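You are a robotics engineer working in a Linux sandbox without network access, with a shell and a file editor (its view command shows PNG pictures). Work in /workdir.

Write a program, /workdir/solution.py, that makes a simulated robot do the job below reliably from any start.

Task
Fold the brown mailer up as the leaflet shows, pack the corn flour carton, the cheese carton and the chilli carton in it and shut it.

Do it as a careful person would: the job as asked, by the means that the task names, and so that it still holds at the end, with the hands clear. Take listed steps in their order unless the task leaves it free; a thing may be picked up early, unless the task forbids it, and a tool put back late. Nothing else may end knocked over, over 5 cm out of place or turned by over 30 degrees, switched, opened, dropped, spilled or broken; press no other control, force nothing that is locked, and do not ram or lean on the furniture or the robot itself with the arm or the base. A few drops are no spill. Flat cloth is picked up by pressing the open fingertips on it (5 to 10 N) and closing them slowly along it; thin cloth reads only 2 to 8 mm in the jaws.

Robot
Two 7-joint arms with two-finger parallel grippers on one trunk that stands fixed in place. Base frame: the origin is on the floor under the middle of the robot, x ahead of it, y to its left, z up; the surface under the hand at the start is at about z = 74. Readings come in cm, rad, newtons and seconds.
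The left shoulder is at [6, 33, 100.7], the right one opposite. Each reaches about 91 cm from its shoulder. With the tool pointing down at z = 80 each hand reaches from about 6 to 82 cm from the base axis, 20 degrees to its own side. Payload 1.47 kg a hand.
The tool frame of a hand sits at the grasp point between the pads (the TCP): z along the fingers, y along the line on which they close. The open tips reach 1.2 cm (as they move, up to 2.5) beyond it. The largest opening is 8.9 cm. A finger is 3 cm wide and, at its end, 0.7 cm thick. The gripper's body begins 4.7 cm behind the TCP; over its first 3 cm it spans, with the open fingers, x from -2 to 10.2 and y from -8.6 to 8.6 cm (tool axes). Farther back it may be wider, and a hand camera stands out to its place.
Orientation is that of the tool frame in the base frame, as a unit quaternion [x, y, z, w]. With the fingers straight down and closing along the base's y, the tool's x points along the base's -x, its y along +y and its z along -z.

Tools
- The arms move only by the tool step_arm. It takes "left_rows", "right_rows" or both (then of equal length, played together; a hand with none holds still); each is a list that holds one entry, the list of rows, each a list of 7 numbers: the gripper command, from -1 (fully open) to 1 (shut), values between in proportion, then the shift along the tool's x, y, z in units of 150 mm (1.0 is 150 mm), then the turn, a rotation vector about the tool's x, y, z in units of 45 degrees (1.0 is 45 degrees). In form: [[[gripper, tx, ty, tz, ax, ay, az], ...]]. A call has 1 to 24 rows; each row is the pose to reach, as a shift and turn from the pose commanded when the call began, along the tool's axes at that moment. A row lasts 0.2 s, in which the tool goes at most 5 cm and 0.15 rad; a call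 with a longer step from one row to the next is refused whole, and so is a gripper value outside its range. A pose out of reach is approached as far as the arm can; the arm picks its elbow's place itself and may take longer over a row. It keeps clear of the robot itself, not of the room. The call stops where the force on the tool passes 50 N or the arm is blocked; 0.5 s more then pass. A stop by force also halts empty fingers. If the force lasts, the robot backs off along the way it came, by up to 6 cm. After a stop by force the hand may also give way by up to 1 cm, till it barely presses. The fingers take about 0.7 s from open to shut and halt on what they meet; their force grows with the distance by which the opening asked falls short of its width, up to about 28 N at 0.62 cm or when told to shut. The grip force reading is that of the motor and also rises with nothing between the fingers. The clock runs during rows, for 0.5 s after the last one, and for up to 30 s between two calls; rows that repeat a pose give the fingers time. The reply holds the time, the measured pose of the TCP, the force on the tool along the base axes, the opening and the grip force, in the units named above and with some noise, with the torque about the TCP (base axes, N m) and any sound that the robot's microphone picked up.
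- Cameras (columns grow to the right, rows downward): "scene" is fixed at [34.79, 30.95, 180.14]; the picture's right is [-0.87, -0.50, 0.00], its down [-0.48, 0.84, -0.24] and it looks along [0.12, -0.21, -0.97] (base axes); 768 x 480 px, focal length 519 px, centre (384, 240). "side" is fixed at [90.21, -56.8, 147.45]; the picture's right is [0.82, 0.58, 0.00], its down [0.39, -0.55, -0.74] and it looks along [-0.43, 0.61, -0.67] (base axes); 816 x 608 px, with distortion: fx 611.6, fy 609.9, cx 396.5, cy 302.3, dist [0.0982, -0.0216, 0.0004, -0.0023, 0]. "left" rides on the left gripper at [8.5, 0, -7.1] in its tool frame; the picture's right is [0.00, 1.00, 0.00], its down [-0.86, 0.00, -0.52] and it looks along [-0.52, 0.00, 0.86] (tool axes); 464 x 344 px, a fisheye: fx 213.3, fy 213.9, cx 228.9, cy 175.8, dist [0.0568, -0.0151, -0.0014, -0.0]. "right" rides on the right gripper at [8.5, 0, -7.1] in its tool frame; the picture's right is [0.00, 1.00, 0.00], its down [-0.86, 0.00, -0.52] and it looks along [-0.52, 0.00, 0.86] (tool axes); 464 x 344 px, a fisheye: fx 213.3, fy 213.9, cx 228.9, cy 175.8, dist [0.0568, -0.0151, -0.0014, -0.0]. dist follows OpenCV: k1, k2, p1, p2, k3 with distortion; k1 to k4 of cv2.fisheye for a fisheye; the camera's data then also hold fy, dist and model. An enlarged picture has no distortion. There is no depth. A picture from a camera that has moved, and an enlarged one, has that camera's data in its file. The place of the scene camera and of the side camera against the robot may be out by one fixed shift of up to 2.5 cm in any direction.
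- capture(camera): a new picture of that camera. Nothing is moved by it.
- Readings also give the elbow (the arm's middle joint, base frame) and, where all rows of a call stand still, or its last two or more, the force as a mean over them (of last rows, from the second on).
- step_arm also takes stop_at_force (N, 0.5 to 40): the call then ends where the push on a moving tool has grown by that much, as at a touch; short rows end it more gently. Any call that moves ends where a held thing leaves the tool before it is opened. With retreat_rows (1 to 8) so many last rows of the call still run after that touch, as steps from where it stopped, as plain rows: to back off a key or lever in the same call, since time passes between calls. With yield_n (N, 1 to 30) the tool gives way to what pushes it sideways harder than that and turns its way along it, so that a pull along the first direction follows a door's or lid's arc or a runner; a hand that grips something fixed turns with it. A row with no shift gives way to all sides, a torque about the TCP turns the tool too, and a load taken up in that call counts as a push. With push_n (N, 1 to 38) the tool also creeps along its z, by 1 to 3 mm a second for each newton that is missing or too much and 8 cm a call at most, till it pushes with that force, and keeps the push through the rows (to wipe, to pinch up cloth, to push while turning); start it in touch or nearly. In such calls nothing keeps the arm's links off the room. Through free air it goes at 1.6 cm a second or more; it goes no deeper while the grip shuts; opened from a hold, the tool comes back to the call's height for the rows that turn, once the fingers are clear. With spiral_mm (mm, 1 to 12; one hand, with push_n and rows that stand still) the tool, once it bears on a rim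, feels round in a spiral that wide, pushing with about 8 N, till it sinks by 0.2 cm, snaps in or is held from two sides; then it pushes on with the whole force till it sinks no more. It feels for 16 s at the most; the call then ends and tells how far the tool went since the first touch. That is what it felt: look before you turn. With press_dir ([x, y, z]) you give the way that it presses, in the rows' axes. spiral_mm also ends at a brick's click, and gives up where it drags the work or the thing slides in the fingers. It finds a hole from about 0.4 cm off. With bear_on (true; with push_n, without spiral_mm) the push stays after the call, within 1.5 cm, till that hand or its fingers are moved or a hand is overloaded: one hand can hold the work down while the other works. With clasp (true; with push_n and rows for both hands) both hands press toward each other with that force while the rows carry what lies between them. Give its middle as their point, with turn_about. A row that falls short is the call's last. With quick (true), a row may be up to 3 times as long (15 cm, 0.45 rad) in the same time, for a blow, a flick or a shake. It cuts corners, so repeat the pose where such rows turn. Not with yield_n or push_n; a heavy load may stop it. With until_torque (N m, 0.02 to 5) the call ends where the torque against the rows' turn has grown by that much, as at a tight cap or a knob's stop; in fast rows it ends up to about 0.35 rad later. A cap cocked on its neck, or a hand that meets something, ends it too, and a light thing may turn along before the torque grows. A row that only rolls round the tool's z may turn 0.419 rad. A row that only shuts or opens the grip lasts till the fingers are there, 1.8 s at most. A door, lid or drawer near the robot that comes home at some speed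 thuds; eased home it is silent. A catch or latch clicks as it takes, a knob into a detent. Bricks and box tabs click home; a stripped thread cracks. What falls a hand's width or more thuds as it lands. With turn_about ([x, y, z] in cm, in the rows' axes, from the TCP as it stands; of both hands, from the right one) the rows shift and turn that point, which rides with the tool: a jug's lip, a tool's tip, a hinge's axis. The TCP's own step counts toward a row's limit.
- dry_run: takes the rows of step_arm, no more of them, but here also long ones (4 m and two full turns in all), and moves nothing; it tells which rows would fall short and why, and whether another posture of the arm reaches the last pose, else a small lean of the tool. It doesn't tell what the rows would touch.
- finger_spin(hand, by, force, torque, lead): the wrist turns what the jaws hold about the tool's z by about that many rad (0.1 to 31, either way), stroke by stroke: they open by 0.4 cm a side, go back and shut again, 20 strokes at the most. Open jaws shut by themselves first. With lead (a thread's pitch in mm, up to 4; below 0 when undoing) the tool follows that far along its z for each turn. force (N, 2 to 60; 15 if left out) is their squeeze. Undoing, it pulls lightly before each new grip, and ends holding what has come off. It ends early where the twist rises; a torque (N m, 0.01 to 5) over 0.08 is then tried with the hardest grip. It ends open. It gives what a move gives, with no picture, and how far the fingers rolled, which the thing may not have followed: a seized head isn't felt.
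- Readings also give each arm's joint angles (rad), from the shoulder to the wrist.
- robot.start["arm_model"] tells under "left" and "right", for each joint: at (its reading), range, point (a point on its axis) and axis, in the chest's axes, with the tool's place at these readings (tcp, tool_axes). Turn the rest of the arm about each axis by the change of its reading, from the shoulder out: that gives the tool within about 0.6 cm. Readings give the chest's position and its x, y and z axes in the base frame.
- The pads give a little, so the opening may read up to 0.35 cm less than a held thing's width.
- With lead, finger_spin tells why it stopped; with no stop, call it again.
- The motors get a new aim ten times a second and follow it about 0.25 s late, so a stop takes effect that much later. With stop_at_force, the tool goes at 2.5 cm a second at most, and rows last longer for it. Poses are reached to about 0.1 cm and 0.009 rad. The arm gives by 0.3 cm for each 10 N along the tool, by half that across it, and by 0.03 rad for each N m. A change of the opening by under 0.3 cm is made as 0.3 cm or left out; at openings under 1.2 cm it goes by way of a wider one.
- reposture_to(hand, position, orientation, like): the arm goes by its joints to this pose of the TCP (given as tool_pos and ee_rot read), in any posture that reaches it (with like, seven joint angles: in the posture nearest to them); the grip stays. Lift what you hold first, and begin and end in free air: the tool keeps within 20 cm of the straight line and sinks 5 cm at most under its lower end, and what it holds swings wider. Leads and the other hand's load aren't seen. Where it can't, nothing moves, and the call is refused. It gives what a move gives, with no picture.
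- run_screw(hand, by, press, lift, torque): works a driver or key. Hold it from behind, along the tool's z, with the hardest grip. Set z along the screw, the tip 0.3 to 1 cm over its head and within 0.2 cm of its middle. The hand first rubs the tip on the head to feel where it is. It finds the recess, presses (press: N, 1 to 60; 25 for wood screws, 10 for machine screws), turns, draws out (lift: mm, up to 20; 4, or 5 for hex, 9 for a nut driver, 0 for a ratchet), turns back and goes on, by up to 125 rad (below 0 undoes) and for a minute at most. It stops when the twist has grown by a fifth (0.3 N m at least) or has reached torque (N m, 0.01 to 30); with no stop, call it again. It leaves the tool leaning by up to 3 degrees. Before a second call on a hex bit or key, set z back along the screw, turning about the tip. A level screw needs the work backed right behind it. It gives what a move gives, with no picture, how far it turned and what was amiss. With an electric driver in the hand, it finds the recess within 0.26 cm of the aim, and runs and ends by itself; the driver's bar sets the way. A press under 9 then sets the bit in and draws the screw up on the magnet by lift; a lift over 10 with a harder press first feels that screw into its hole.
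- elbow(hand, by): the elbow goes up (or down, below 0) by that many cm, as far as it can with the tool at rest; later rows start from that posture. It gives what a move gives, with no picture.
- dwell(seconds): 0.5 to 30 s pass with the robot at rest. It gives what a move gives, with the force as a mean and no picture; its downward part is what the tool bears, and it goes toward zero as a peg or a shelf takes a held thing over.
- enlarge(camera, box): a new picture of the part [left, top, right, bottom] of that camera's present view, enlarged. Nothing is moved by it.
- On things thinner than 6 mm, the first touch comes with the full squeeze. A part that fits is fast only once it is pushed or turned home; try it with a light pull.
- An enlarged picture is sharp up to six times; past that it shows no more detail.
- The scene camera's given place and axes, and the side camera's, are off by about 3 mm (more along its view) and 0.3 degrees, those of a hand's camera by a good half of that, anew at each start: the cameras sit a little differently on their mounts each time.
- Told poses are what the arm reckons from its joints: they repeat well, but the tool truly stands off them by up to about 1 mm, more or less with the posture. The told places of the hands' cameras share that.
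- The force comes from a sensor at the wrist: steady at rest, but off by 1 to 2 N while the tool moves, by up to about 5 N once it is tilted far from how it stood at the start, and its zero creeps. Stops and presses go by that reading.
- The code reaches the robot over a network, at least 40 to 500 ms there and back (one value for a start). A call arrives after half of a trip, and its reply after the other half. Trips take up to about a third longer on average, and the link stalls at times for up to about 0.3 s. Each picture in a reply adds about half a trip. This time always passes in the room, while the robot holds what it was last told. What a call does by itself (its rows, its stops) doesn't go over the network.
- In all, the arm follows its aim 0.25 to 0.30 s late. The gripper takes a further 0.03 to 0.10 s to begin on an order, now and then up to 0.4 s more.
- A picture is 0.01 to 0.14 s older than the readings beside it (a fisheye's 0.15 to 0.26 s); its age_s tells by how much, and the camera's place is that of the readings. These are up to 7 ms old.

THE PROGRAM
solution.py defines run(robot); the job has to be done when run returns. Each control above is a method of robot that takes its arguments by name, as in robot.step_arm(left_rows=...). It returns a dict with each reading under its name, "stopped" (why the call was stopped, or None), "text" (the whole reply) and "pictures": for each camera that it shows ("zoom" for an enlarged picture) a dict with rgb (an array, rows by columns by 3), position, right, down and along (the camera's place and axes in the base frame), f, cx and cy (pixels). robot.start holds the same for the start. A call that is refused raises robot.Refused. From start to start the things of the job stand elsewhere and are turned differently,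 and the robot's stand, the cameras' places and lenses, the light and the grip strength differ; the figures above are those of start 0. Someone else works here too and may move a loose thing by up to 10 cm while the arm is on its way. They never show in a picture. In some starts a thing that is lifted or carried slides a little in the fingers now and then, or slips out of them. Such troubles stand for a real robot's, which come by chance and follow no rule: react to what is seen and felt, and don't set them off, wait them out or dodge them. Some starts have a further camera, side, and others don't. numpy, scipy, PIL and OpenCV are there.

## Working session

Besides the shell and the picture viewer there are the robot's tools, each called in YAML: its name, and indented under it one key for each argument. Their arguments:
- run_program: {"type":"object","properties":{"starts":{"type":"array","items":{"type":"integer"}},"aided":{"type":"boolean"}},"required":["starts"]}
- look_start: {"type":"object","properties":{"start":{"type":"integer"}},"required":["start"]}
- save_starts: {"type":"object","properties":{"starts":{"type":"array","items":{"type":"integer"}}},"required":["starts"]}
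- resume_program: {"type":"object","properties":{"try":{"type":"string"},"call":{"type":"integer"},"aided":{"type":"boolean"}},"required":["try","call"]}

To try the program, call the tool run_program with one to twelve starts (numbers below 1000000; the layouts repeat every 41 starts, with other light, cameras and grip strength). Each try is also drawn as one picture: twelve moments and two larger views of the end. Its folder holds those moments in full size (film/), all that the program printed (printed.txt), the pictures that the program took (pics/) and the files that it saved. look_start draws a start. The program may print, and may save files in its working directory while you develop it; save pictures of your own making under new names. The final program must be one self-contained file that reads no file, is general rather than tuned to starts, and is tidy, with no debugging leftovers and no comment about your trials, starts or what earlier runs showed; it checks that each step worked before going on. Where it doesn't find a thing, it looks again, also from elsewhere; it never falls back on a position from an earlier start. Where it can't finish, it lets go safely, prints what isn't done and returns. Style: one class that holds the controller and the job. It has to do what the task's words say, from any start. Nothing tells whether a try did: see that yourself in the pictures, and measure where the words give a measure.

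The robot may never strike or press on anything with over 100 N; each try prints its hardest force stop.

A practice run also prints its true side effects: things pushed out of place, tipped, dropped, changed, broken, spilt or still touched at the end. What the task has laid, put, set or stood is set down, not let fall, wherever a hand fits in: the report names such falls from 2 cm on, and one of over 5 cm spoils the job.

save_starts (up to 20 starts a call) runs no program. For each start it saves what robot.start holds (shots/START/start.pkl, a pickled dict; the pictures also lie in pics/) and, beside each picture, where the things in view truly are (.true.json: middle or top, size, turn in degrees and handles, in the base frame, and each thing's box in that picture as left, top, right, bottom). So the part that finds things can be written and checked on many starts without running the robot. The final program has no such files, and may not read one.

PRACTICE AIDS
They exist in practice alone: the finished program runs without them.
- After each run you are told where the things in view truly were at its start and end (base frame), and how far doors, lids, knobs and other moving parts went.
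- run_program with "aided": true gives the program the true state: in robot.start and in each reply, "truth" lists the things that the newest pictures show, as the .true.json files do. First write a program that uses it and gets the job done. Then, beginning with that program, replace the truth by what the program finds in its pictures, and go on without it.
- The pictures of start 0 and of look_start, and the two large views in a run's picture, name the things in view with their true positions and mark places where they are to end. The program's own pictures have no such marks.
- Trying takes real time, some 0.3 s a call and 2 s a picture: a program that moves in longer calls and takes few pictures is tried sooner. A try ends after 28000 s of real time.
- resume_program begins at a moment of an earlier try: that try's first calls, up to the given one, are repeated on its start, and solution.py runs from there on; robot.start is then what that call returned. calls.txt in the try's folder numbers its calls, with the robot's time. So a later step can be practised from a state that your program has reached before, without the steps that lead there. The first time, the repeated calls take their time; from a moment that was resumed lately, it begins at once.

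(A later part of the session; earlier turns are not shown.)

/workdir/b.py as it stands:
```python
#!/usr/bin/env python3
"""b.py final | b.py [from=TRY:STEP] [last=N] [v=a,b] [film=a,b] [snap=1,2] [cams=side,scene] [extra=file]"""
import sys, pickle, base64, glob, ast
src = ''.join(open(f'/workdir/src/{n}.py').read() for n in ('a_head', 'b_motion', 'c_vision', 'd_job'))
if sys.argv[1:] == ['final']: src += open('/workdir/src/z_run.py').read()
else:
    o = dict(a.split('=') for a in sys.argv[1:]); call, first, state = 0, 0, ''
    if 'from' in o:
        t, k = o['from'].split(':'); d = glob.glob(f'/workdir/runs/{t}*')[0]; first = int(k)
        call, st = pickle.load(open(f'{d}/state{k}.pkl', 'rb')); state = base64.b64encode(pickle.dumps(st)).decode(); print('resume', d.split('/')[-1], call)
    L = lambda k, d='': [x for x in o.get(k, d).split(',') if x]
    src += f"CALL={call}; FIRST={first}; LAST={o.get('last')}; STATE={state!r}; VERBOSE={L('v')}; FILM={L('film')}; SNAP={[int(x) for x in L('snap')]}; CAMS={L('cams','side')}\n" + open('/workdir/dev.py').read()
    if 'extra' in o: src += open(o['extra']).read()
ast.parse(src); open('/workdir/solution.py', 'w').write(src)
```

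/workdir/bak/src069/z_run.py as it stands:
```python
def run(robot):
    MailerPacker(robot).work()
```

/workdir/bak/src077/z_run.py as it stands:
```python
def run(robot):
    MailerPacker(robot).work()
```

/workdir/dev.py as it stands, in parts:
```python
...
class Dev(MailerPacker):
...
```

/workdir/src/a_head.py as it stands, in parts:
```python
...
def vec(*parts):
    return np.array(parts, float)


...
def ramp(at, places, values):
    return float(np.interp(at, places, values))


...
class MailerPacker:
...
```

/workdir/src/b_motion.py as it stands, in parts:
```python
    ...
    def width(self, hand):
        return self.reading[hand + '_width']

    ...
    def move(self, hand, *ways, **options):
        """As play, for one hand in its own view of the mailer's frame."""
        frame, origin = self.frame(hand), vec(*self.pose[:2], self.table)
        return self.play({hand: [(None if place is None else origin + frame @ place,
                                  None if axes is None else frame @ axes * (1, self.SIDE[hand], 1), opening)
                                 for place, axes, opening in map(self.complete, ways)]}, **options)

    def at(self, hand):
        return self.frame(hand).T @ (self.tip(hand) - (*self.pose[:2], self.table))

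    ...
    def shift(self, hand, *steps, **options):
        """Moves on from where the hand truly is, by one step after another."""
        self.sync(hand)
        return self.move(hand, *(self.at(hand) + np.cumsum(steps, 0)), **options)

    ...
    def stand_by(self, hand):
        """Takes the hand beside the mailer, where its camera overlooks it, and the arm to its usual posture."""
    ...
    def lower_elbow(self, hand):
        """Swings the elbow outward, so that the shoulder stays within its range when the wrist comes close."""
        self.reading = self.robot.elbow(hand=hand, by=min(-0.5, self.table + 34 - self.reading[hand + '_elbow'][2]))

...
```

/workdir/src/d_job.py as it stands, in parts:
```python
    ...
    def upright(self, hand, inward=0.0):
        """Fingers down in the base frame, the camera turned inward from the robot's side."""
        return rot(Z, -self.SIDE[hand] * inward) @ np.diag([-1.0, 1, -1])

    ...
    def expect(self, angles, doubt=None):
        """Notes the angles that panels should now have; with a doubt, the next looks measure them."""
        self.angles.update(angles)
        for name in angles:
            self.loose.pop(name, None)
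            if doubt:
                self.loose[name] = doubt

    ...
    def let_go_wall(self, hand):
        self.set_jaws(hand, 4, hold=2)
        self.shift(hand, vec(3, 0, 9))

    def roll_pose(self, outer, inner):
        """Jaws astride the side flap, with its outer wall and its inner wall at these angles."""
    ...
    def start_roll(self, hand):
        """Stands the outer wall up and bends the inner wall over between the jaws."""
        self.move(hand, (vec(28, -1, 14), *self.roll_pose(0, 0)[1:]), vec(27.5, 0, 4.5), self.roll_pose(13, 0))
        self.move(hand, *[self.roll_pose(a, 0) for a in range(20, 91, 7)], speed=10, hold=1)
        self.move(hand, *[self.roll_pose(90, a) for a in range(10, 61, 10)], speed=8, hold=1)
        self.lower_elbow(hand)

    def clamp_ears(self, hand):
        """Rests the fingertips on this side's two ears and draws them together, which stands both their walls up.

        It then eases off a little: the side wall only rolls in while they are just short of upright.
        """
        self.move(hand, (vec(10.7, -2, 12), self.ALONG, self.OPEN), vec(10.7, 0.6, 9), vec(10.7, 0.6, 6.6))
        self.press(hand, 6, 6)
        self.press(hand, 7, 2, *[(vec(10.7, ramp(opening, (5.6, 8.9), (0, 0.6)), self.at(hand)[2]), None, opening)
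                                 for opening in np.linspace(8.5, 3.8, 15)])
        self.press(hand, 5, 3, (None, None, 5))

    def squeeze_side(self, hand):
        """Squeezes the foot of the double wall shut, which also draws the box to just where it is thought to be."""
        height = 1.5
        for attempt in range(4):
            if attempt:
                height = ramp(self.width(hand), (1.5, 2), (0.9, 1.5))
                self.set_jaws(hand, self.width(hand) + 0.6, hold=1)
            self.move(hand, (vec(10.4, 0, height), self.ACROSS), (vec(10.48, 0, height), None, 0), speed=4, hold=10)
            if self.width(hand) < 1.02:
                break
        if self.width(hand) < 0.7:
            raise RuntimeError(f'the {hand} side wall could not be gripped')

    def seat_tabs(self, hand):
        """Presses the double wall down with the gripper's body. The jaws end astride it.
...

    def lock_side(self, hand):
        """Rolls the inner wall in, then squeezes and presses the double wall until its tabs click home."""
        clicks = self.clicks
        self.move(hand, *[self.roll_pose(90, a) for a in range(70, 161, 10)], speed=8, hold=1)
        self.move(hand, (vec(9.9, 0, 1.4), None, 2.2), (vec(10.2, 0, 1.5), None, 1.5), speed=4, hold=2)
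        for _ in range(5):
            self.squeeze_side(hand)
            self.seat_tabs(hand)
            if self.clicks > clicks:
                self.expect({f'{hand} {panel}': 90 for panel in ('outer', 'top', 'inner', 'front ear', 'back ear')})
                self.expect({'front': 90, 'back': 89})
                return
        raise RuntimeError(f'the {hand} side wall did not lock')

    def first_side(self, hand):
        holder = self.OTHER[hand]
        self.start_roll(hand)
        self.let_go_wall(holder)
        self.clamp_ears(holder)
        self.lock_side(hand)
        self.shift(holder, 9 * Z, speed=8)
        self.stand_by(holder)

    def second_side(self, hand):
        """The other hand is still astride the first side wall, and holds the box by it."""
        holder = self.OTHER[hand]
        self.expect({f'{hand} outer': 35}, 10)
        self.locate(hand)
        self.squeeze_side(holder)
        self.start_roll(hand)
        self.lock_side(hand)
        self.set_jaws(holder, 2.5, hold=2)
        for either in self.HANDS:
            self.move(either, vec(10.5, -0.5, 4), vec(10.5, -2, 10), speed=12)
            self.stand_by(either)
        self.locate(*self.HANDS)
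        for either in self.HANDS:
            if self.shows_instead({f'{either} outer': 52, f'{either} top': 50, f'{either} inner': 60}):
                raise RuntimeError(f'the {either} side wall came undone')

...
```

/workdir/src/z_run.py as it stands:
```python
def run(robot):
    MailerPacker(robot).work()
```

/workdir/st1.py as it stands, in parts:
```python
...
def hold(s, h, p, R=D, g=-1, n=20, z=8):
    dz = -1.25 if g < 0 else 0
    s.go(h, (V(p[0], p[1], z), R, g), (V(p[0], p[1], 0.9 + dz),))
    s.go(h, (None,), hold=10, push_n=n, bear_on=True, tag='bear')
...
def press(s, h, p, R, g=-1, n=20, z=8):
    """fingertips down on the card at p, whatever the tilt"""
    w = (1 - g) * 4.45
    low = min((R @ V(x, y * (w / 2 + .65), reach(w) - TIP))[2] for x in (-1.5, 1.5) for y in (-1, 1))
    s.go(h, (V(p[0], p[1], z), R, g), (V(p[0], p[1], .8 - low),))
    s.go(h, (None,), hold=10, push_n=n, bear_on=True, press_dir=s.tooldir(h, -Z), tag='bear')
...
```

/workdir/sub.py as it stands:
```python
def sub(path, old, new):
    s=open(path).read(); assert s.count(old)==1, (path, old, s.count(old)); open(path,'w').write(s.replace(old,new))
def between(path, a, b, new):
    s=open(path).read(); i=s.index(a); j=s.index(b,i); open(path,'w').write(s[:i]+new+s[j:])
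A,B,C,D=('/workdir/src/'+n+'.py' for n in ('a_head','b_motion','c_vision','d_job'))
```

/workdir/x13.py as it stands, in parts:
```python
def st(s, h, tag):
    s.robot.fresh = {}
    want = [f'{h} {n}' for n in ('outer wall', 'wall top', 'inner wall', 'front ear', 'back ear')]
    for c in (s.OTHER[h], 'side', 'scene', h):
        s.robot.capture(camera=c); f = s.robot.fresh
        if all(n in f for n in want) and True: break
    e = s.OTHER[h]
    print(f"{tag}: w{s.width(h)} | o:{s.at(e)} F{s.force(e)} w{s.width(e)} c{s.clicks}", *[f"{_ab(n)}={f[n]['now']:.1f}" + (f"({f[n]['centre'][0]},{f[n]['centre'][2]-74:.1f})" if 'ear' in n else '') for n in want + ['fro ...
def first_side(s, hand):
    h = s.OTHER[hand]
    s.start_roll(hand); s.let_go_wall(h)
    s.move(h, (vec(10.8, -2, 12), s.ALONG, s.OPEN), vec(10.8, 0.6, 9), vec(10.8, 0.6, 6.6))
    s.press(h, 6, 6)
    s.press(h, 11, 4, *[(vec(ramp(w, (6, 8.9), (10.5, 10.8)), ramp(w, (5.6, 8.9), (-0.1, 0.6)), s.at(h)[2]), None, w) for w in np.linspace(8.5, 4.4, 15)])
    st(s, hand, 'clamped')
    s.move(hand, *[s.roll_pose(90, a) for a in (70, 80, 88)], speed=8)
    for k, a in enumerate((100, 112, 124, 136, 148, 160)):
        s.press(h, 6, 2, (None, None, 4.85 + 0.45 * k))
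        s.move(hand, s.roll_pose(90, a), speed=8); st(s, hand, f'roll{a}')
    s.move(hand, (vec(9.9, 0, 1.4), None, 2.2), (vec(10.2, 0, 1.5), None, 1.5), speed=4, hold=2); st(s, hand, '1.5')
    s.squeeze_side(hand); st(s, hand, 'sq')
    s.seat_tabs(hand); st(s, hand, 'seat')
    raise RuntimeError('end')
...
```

```bash
cd /workdir && d=runs/$(ls runs | grep start12 | tail -1); echo $d; cut -c1-220 $d/log.txt
```

```text
runs/083_start12
9 rolling the right side wall #190 t=0 real=0
clamped: w6.0 | o:[10.4 -0.2  5. ] F[-0.  -2.6 11. ] w4.56 c0 ROW=90.4 RWT=42.9 RIW=10.3 RFE=90.0(44.9,3.2) RBE=90.0(52.0,3.4) LFE=94.6(44.5,3.2) LBE=88.9(51.5,3.4) M [48.1, -3.0, 74.1]
roll100: w6.12 | o:[10.4 -0.2  4.9] F[ 0.1 -0.5  6.2] w5.07 c0 ROW=89.9 RWT=70.7 RIW=22.1 RFE=89.6(44.9,3.2) RBE=89.6(52.1,3.5) LFE=94.2(44.5,3.2) LBE=88.3(51.6,3.5) M [48.1, -3.0, 74.1]
roll112: w5.85 | o:[10.4 -0.2  4.8] F[-0.5 -1.6  6.7] w5.55 c0 ROW=89.4 RWT=72.9 RIW=35.3 RFE=89.6(44.9,3.2) RBE=89.5(52.1,3.5) LFE=93.7(44.4,3.2) LBE=88.2(51.7,3.5) M [48.1, -3.0, 74.1]
roll124: w5.37 | o:[10.5 -0.2  4.7] F[ 0.  -0.3  4.7] w6.03 c0 ROW=89.1 RWT=86.4 RIW=33.9 RFE=89.6(44.9,3.2) RBE=89.5(52.1,3.5) LFE=93.2(44.5,3.2) LBE=87.9(51.7,3.5) M [48.1, -3.0, 74.1]
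roll136: w4.68 | o:[10.4 -0.2  4.7] F[-0.7 -1.3  5.7] w6.09 c0 ROW=88.4 RWT=95.0 RIW=38.2 RFE=89.5(44.9,3.2) RBE=89.5(52.1,3.5) LFE=93.3(44.5,3.2) LBE=88.0(51.7,3.5) M [48.1, -3.0, 74.1]
roll148: w3.93 | o:[10.5 -0.1  4.6] F[-0.2 -1.   6.5] w6.96 c0 ROW=88.8 RWT=98.0 RIW=48.6 RFE=89.5(44.8,3.3) RBE=89.6(52.1,3.5) LFE=92.9(44.4,3.3) LBE=87.4(51.7,3.5) M [48.2, -3.1, 74.1]
roll160: w2.73 | o:[10.4  0.1  4.6] F[0.2 0.8 7.2] w7.44 c0 ROW=89.1 RWT=97.9 RIW=61.9 RFE=89.5(44.6,3.5) RBE=89.5(52.1,3.4) LFE=91.2(44.2,3.5) LBE=85.8(51.7,3.4) M [48.2, -3.1, 74.1]
1.5: w2.16 | o:[10.4  0.1  4.6] F[-0.6 -0.2  7.3] w7.44 c0 ROW=89.0 RWT=85.1 RIW=81.3 RFE=89.5(44.7,3.4) RBE=89.5(52.1,3.4) LFE=87.5(44.2,3.4) LBE=82.5(51.7,3.4) M [48.2, -3.4, 74.1]
sq: w0.93 | o:[10.4  0.1  4.6] F[ 0.1 -0.4  6.8] w7.44 c0 ROW=90.1 RWT=71.6 RIW=108.5 RFE=89.7(44.7,3.4) RBE=89.7(52.1,3.4) LFE=87.3(44.2,3.4) LBE=82.2(51.7,3.4) M [48.2, -3.4, 74.1]
   #226 seat_tabs:1000 l:[10.4  0.1  4.6] F[-0.   0.1  6.4] w7.41 r:[10.4  0.3  1.4] F[ 1.6 -3.5 11.5] w1.35 ['heard: click, click']
seat: w2.52 | o:[10.4  0.1  4.6] F[-0.1 -0.5  6.3] w7.41 c2 ROW=89.6 RWT=90.3 RIW=89.1 RFE=89.5(44.7,3.4) RBE=89.5(52.1,3.4) LFE=87.2(44.3,3.4) LBE=82.0(51.7,3.4) M [48.2, -3.4, 74.2]
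FAILED RuntimeError('end') 
  [fail #233] M48.2,-3.4,-89 LBE=82 LFE=87 LOW=39 RBE=90 RFE=90 RIW=89 ROW=90 RWT=90
```

```bash
cd /workdir && python3 - <<'EOF'
from sub import *
between(D, '    def clamp_ears(self, hand):', '    def squeeze_side(self, hand):', '''    def clamp_ears(self, hand):
        """Rests the fingertips on this side's two ears and draws them together."""
        self.move(hand, (vec(10.8, -2, 12), self.ALONG, self.OPEN), vec(10.8, 0.6, 9), vec(10.8, 0.6, 6.6))
        self.press(hand, 6, 6)
        self.draw_ears(hand, 11)

    def draw_ears(self, hand, force):
        """Closes the jaws while they bear on the ears, which stands the front and the back wall up."""
        def pose(opening):
            return vec(ramp(opening, (6, 8.9), (10.5, 10.8)), ramp(opening, (5.6, 8.9), (-0.15, 0.6)), height), None, opening

        height = self.at(hand)[2]
        self.press(hand, force, 4, *map(pose, np.linspace(self.width(hand) - 0.4, 4.4, 15)))

    def ease_ears(self, hand, opening):
        """Lets the front and the back wall lean a little: the side wall only passes them just short of upright."""
        self.press(hand, 6, 2, (None, None, opening))

''')
between(D, '    def lock_side(self, hand):', '    def second_side(self, hand):', '''    def lock_side(self, hand, clamp=None):
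        """Squeezes and presses the double wall until its tabs click home; a clamping hand varies its hold."""
        clicks = self.clicks
        self.roll_in(hand, 150, 160)
        self.move(hand, (vec(9.9, 0, 1.4), None, 2.2), (vec(10.2, 0, 1.5), None, 1.5), speed=4, hold=2)
        for attempt in range(7):
            if clamp and attempt:
                if attempt % 3 == 1:
                    self.draw_ears(clamp, 14)
                self.ease_ears(clamp, 5.2 + (attempt - 1) % 3)
            self.squeeze_side(hand)
            self.seat_tabs(hand)
            if self.clicks > clicks:
                self.expect({f'{hand} {panel}': 90 for panel in ('outer', 'top', 'inner', 'front ear', 'back ear')})
                self.expect({'front': 90, 'back': 89})
                return
        raise RuntimeError(f'the {hand} side wall did not lock')

    def first_side(self, hand):
        holder = self.OTHER[hand]
        self.start_roll(hand)
        self.let_go_wall(holder)
        self.clamp_ears(holder)
        self.roll_in(hand, 70, 80, 88)
        for angle, opening in zip((97, 107, 115, 123, 131, 140), np.linspace(4.85, 7.1, 6)):
            self.ease_ears(holder, opening)
            self.roll_in(hand, angle)
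        self.lock_side(hand, holder)
        self.shift(holder, 9 * Z, speed=8)
        self.stand_by(holder)

''')
sub(D, '''        self.move(hand, *[self.roll_pose(90, a) for a in range(10, 61, 10)], speed=8, hold=1)
        self.lower_elbow(hand)
''', '''        self.roll_in(hand, *range(10, 61, 10))
        self.lower_elbow(hand)

    def roll_in(self, hand, *angles):
        self.move(hand, *[self.roll_pose(90, a) for a in angles], speed=8, hold=1)
''')
sub(D, '''        self.start_roll(hand)
        self.lock_side(hand)
''', '''        self.start_roll(hand)
        self.roll_in(hand, *range(70, 141, 10))
        self.lock_side(hand)
''')
t=open('/workdir/x13.py').read()
head=t[:t.index('def first_side')]
open('/workdir/x14.py','w').write(head+'''_draw = MailerPacker.draw_ears; _seat = MailerPacker.seat_tabs; _sq = MailerPacker.squeeze_side
def draw(s, h, f):
    _draw(s, h, 5 if f == 11 else f); st(s, s.OTHER[h], 'drawn')
def seat(s, h):
    st(s, h, 'sq'); _seat(s, h)
Dev.draw_ears = draw; Dev.seat_tabs = seat
''')
EOF
./b.py from=078_start14:9 last=10 extra=x14.py cams=scene snap=9
```

```text
resume 078_start14 169
```

resume_program:
  try: "078_start14"
  call: 169
  aided: true

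```text
start 14: the program ran to its end; ended at 451 s after 40 calls; force stops 0; side effects: none; picture: runs/084_start14/film.png
truly, at the start (base frame, cm): brown mailer middle [57.3, 11.0, 74.1], turned -80.0 degrees; corn flour carton middle [49.6, 41.7, 75.0], turned 20.0 degrees; brown mailer inside top [57.7, 11.1, 74.3], turned -80.0 degrees; cheese carton middle [48.5, -21.5, 74.9], turned -108.0 degrees; chilli carton middle [74.1, -12.2, 74.9], turned -25.0 degrees; brown mailer right front ear middle [50.4, -3.8, 74.1], turned to -0.0 degrees (shut 90.0, open 0.0); brown mailer left front ear middle [45.6, 22.5, 74.1], turned to -0.0 degrees (shut 90.0, open 0.0); brown mailer right wall top middle [60.5, -6.4, 74.1], turned to 0.0 degrees (shut 90.0, open 0.0); brown mailer right outer wall middle [59.9, -2.8, 74.1], turned to 0.0 degrees (shut 90.0, open 0.0); brown mailer right inner wall middle [61.2, -9.8, 74.1], turned to 0.0 degrees (shut 90.0, open 0.0); brown mailer left wall top middle [54.1, 28.4, 74.1], turned to 0.0 degrees (shut 90.0, open 0.0); brown mailer left inner wall middle [53.5, 31.9, 74.1], turned to 0.0 degrees (shut 90.0, open 0.0); brown mailer front wall middle [47.9, 9.3, 74.1], turned to 0.0 degrees (shut 90.0, open 0.0); brown mailer left outer wall middle [54.8, 24.9, 74.1], turned to 0.0 degrees (shut 90.0, open 0.0); brown mailer right back ear middle [69.1, -0.4, 74.1], turned to 0.0 degrees (shut 90.0, open 0.0); brown mailer left back ear middle [64.3, 25.9, 74.1], turned to 0.0 degrees (shut 90.0, open 0.0)
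truly, at the end (base frame, cm): brown mailer middle [52.4, -3.2, 74.1], turned -90.0 degrees; corn flour carton middle [49.6, 41.7, 75.0], turned 20.0 degrees; brown mailer inside top [52.8, -3.2, 74.3], turned -90.0 degrees; cheese carton middle [47.8, -40.1, 74.9], turned -20.0 degrees; chilli carton middle [66.0, -40.0, 74.9], turned -20.0 degrees; brown mailer right inner wall middle [52.4, -13.3, 77.4], turned to 87.8 degrees (shut 90.0, open 0.0); brown mailer right outer wall middle [52.4, -14.1, 77.4], turned to 89.6 degrees (shut 90.0, open 0.0); brown mailer right wall top middle [52.4, -13.7, 80.6], turned to 91.6 degrees (shut 90.0, open 0.0); brown mailer right back ear middle [56.2, -13.7, 77.5], turned to 89.5 degrees (shut 90.0, open 0.0); brown mailer right front ear middle [48.8, -13.7, 77.4], turned to 89.5 degrees (shut 90.0, open 0.0); brown mailer right lid wing middle [59.8, -15.3, 87.0], turned to 1.3 degrees (shut 90.0, open 0.0); brown mailer back wall middle [59.1, -3.2, 77.4], turned to 86.2 degrees (shut 90.0, open 0.0); brown mailer front wall middle [45.9, -3.2, 77.4], turned to 87.8 degrees (shut 90.0, open 0.0); brown mailer lid middle [59.9, -3.2, 86.9], turned to -1.6 degrees (shut 90.0, open 0.0); brown mailer left inner wall middle [52.4, 16.2, 80.0], turned to 1.2 degrees (shut 90.0, open 0.0); brown mailer left lid wing middle [59.9, 8.9, 87.0], turned to -0.8 degrees (shut 90.0, open 0.0)
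truly, parts that move: brown mailer right front ear turns from 90 (shut) to 0 (open) degrees: -0 at the start, -0 to 111.6 on the way, 89.5 at the end; brown mailer left front ear turns from 90 (shut) to 0 (open) degrees: -0 at the start, -0 to 93.6 on the way, 82.2 at the end; brown mailer right wall top turns from 90 (shut) to 0 (open) degrees: 0 at the start, 0 to 98.5 on the way, 91.6 at the end; brown mailer right outer wall turns from 90 (shut) to 0 (open) degrees: 0 at the start, 0 to 95.1 on the way, 89.6 at the end; brown mailer right inner wall turns from 90 (shut) to 0 (open) degrees: 0 at the start, 0 to 109.9 on the way, 87.8 at the end; brown mailer left wall top turns from 90 (shut) to 0 (open) degrees: 0 at the start, 0 to 1.3 on the way, 1.1 at the end; brown mailer left inner wall turns from 90 (shut) to 0 (open) degrees: 0 at the start, 0 to 1.3 on the way, 1.2 at the end; brown mailer front wall turns from 90 (shut) to 0 (open) degrees: 0 at the start, 0 to 87.8 on the way, 87.8 at the end
```

```bash
cd /workdir && d=runs/$(ls runs | grep start14 | tail -1); echo $d; cut -c1-220 $d/log.txt
```

```text
runs/084_start14
9 rolling the right side wall #169 t=0 real=0
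drawn: w5.92 | o:[10.5 -0.2  6.1] F[0.9 0.1 5. ] w4.28 c0 ROW=91.1 RWT=38.5 RIW=10.8 RFE=96.7(48.9,3.6) RBE=96.8(56.8,3.6) LFE=93.5(48.1,3.6) LBE=86.5(55.9,3.6) M [52.4, -2.4, 74.1]
sq: w0.92 | o:[10.5 -0.3  5.4] F[-0.1 -0.   6.2] w7.25 c0 ROW=90.3 RWT=70.1 RIW=109.9 RFE=89.9(49.2,3.5) RBE=89.9(56.7,3.5) LFE=79.2(48.4,3.5) LBE=78.1(56.1,3.5) M [52.6, -3.5, 74.1]
   #200 seat_tabs:1009 l:[10.5 -0.3  5.4] F[ 0.2 -0.4  5.2] w7.2 r:[10.5  0.2  1.6] F[ 0.4 -0.8 -0.5] w1.32 ['heard: click, click']
  [end #209] M52.4,-3.2,-90 BW=86 FW=88 RBE=90 RFE=90 RIW=88 ROW=90 RWT=92
DONE #209 t=450 real=102
```

```bash
cd /workdir && python3 - <<'EOF'
t=open('/workdir/x14.py').read()
t=t.replace("_draw(s, h, 5 if f == 11 else f);","_draw(s, h, 5 if f == 11 else f); s.bad = f == 11\n    if s.bad: s.press(h, 3, 3, (None, None, 5.6))\n   ")
t+='''_ease = MailerPacker.ease_ears
Dev.ease_ears = lambda s, h, w: None if s.bad else _ease(s, h, w)
'''
open('/workdir/x15.py','w').write(t)
EOF
./b.py from=078_start14:9 last=10 extra=x15.py cams=scene snap=9
```

```text
resume 078_start14 169
```

resume_program:
  try: "078_start14"
  call: 169
  aided: true

```text
start 14: the program ran to its end; ended at 452 s after 37 calls; force stops 0; side effects: none; picture: runs/085_start14/film.png
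truly, at the start (base frame, cm): brown mailer middle [57.3, 11.0, 74.1], turned -80.0 degrees; corn flour carton middle [49.6, 41.7, 75.0], turned 20.0 degrees; brown mailer inside top [57.7, 11.1, 74.3], turned -80.0 degrees; cheese carton middle [48.5, -21.5, 74.9], turned -108.0 degrees; chilli carton middle [74.1, -12.2, 74.9], turned -25.0 degrees; brown mailer right front ear middle [50.4, -3.8, 74.1], turned to -0.0 degrees (shut 90.0, open 0.0); brown mailer left front ear middle [45.6, 22.5, 74.1], turned to -0.0 degrees (shut 90.0, open 0.0); brown mailer right wall top middle [60.5, -6.4, 74.1], turned to 0.0 degrees (shut 90.0, open 0.0); brown mailer right outer wall middle [59.9, -2.8, 74.1], turned to 0.0 degrees (shut 90.0, open 0.0); brown mailer right inner wall middle [61.2, -9.8, 74.1], turned to 0.0 degrees (shut 90.0, open 0.0); brown mailer left wall top middle [54.1, 28.4, 74.1], turned to 0.0 degrees (shut 90.0, open 0.0); brown mailer left inner wall middle [53.5, 31.9, 74.1], turned to 0.0 degrees (shut 90.0, open 0.0); brown mailer front wall middle [47.9, 9.3, 74.1], turned to 0.0 degrees (shut 90.0, open 0.0); brown mailer left outer wall middle [54.8, 24.9, 74.1], turned to 0.0 degrees (shut 90.0, open 0.0); brown mailer right back ear middle [69.1, -0.4, 74.1], turned to 0.0 degrees (shut 90.0, open 0.0); brown mailer left back ear middle [64.3, 25.9, 74.1], turned to 0.0 degrees (shut 90.0, open 0.0)
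truly, at the end (base frame, cm): brown mailer middle [52.3, -2.9, 74.1], turned -90.0 degrees; corn flour carton middle [49.6, 41.7, 75.0], turned 20.0 degrees; brown mailer inside top [52.7, -2.9, 74.3], turned -90.0 degrees; cheese carton middle [47.8, -40.1, 74.9], turned -20.0 degrees; chilli carton middle [66.0, -40.0, 74.9], turned -20.0 degrees; brown mailer right outer wall middle [52.2, -13.7, 77.4], turned to 89.6 degrees (shut 90.0, open 0.0); brown mailer right inner wall middle [52.3, -13.0, 77.5], turned to 96.1 degrees (shut 90.0, open 0.0); brown mailer right wall top middle [52.2, -13.4, 80.7], turned to 83.2 degrees (shut 90.0, open 0.0); brown mailer right back ear middle [55.9, -13.4, 77.4], turned to 89.5 degrees (shut 90.0, open 0.0); brown mailer right front ear middle [48.6, -13.4, 77.4], turned to 89.5 degrees (shut 90.0, open 0.0); brown mailer right lid wing middle [59.4, -15.0, 87.0], turned to 1.3 degrees (shut 90.0, open 0.0); brown mailer back wall middle [58.9, -2.9, 77.4], turned to 86.9 degrees (shut 90.0, open 0.0); brown mailer front wall middle [45.8, -2.8, 77.4], turned to 87.4 degrees (shut 90.0, open 0.0); brown mailer lid middle [59.6, -2.9, 86.9], turned to -1.6 degrees (shut 90.0, open 0.0); brown mailer left inner wall middle [52.4, 16.2, 80.5], turned to 1.2 degrees (shut 90.0, open 0.0); brown mailer left lid wing middle [59.6, 9.2, 87.0], turned to -0.1 degrees (shut 90.0, open 0.0)
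truly, parts that move: brown mailer right front ear turns from 90 (shut) to 0 (open) degrees: -0 at the start, -0 to 111.6 on the way, 89.5 at the end; brown mailer left front ear turns from 90 (shut) to 0 (open) degrees: -0 at the start, -0 to 93.5 on the way, 89 at the end; brown mailer right wall top turns from 90 (shut) to 0 (open) degrees: 0 at the start, 0 to 84.3 on the way, 83.2 at the end; brown mailer right outer wall turns from 90 (shut) to 0 (open) degrees: 0 at the start, 0 to 95.1 on the way, 89.6 at the end; brown mailer right inner wall turns from 90 (shut) to 0 (open) degrees: 0 at the start, 0 to 120.9 on the way, 96.1 at the end; brown mailer left wall top turns from 90 (shut) to 0 (open) degrees: 0 at the start, 0 to 1.3 on the way, 1.1 at the end; brown mailer left inner wall turns from 90 (shut) to 0 (open) degrees: 0 at the start, 0 to 1.3 on the way, 1.2 at the end; brown mailer front wall turns from 90 (shut) to 0 (open) degrees: 0 at the start, 0 to 87.4 on the way, 87.4 at the end
```

```bash
cd /workdir && d=runs/$(ls runs | grep start14 | tail -1); echo $d; cut -c1-220 $d/log.txt
```

```text
runs/085_start14
9 rolling the right side wall #169 t=0 real=0
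drawn: w5.96 | o:[10.5 -0.2  6.2] F[0.2 0.1 3.8] w5.56 c0 ROW=91.8 RWT=38.0 RIW=10.0 RFE=96.7(48.5,3.8) RBE=97.1(57.1,3.8) LFE=93.3(47.7,3.9) LBE=86.4(56.3,3.8) M [52.4, -2.4, 74.1]
   #188 roll_in:969 l:[10.5 -0.2  6.2] F[ 0.1 -0.1  3.2] w5.56 r:[8.5 0.2 2.9] F[-8.3 -3.1 21.4] w3.59 ['SHORT right 1.8cm 2deg j[ 2.4 -0.9 -1.9  2.  -0.9  0.9 -2.2]']
   #189 lock_side:1023 r:[10.2  0.   1.5] F[-4.4  0.5 34.7] w3.13 ['SHORT right 1.0cm 1deg j[ 2.4 -0.9 -1.9  2.1 -1.   0.9 -2.2]']
   #192 squeeze_side:996 r:[11.4 -0.5  0.4] F[ 6.2 -0.6 11.8] w0.92 ['SHORT right 1.4cm 2deg j[ 2.5 -0.9 -2.   2.  -1.   1.  -2.1]']
sq: w0.92 | o:[10.5 -0.2  6.2] F[0.7 0.6 2.7] w5.61 c0 ROW=90.4 RWT=58.7 RIW=120.8 RFE=90.0(48.7,3.6) RBE=90.0(56.6,3.6) LFE=78.6(48.2,3.6) LBE=85.0(56.2,3.6) M [52.5, -4.0, 74.1]
   #199 seat_tabs:1014 r:[9.9 0.2 1.3] F[ 5.  -2.9 24.4] w1.45 ['heard: click, click']
  [end #206] M52.3,-2.9,-90 BW=87 FW=87 RBE=90 RFE=90 RIW=96 ROW=90 RWT=83
DONE #206 t=452 real=109
```

```bash
cd /workdir && ls && wc -l src/*
```

```text
b.py
bak
boxview.py
cam.py
cstat.py
dev.py
e1.py
e2.py
e3.py
e4.py
k2.py
k3.py
k4.py
k5.py
k6.py
k7.py
kin.py
lf.sh
lib.py
lk.py
mk.sh
mont.py
o1.py
o2.py
o3.py
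off.py
ortho.py
pics
runs
shots
show.sh
sm.py
solution.py
src
st1.py
st2.py
st3.py
st4.py
start0
sub.py
tb.py
tv1.py
v
x.py
x1.py
x10.py
x11.py
x12.py
x12t.py
x13.py
x14.py
x15.py
x2.py
x3.py
x4.py
x5.py
x6.py
x7.py
x8.py
x9.py
x9t.py
   92 src/a_head.py
  164 src/b_motion.py
  186 src/c_vision.py
  765 src/d_job.py
    2 src/z_run.py
 1209 total
```

```bash
cd /workdir && mkdir -p bak/src085 && cp src/* bak/src085/ && cat b.py && ./b.py snap=15 cams=scene,side v=peel && wc -l solution.py && python3 -m py_compile solution.py
```

```text
#!/usr/bin/env python3
"""b.py final | b.py [from=TRY:STEP] [last=N] [v=a,b] [film=a,b] [snap=1,2] [cams=side,scene] [extra=file]"""
import sys, pickle, base64, glob, ast
src = ''.join(open(f'/workdir/src/{n}.py').read() for n in ('a_head', 'b_motion', 'c_vision', 'd_job'))
if sys.argv[1:] == ['final']: src += open('/workdir/src/z_run.py').read()
else:
    o = dict(a.split('=') for a in sys.argv[1:]); call, first, state = 0, 0, ''
    if 'from' in o:
        t, k = o['from'].split(':'); d = glob.glob(f'/workdir/runs/{t}*')[0]; first = int(k)
        call, st = pickle.load(open(f'{d}/state{k}.pkl', 'rb')); state = base64.b64encode(pickle.dumps(st)).decode(); print('resume', d.split('/')[-1], call)
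    L = lambda k, d='': [x for x in o.get(k, d).split(',') if x]
    src += f"CALL={call}; FIRST={first}; LAST={o.get('last')}; STATE={state!r}; VERBOSE={L('v')}; FILM={L('film')}; SNAP={[int(x) for x in L('snap')]}; CAMS={L('cams','side')}\n" + open('/workdir/dev.py').read()
    if 'extra' in o: src += open(o['extra']).read()
ast.parse(src); open('/workdir/solution.py', 'w').write(src)
1316 solution.py
```

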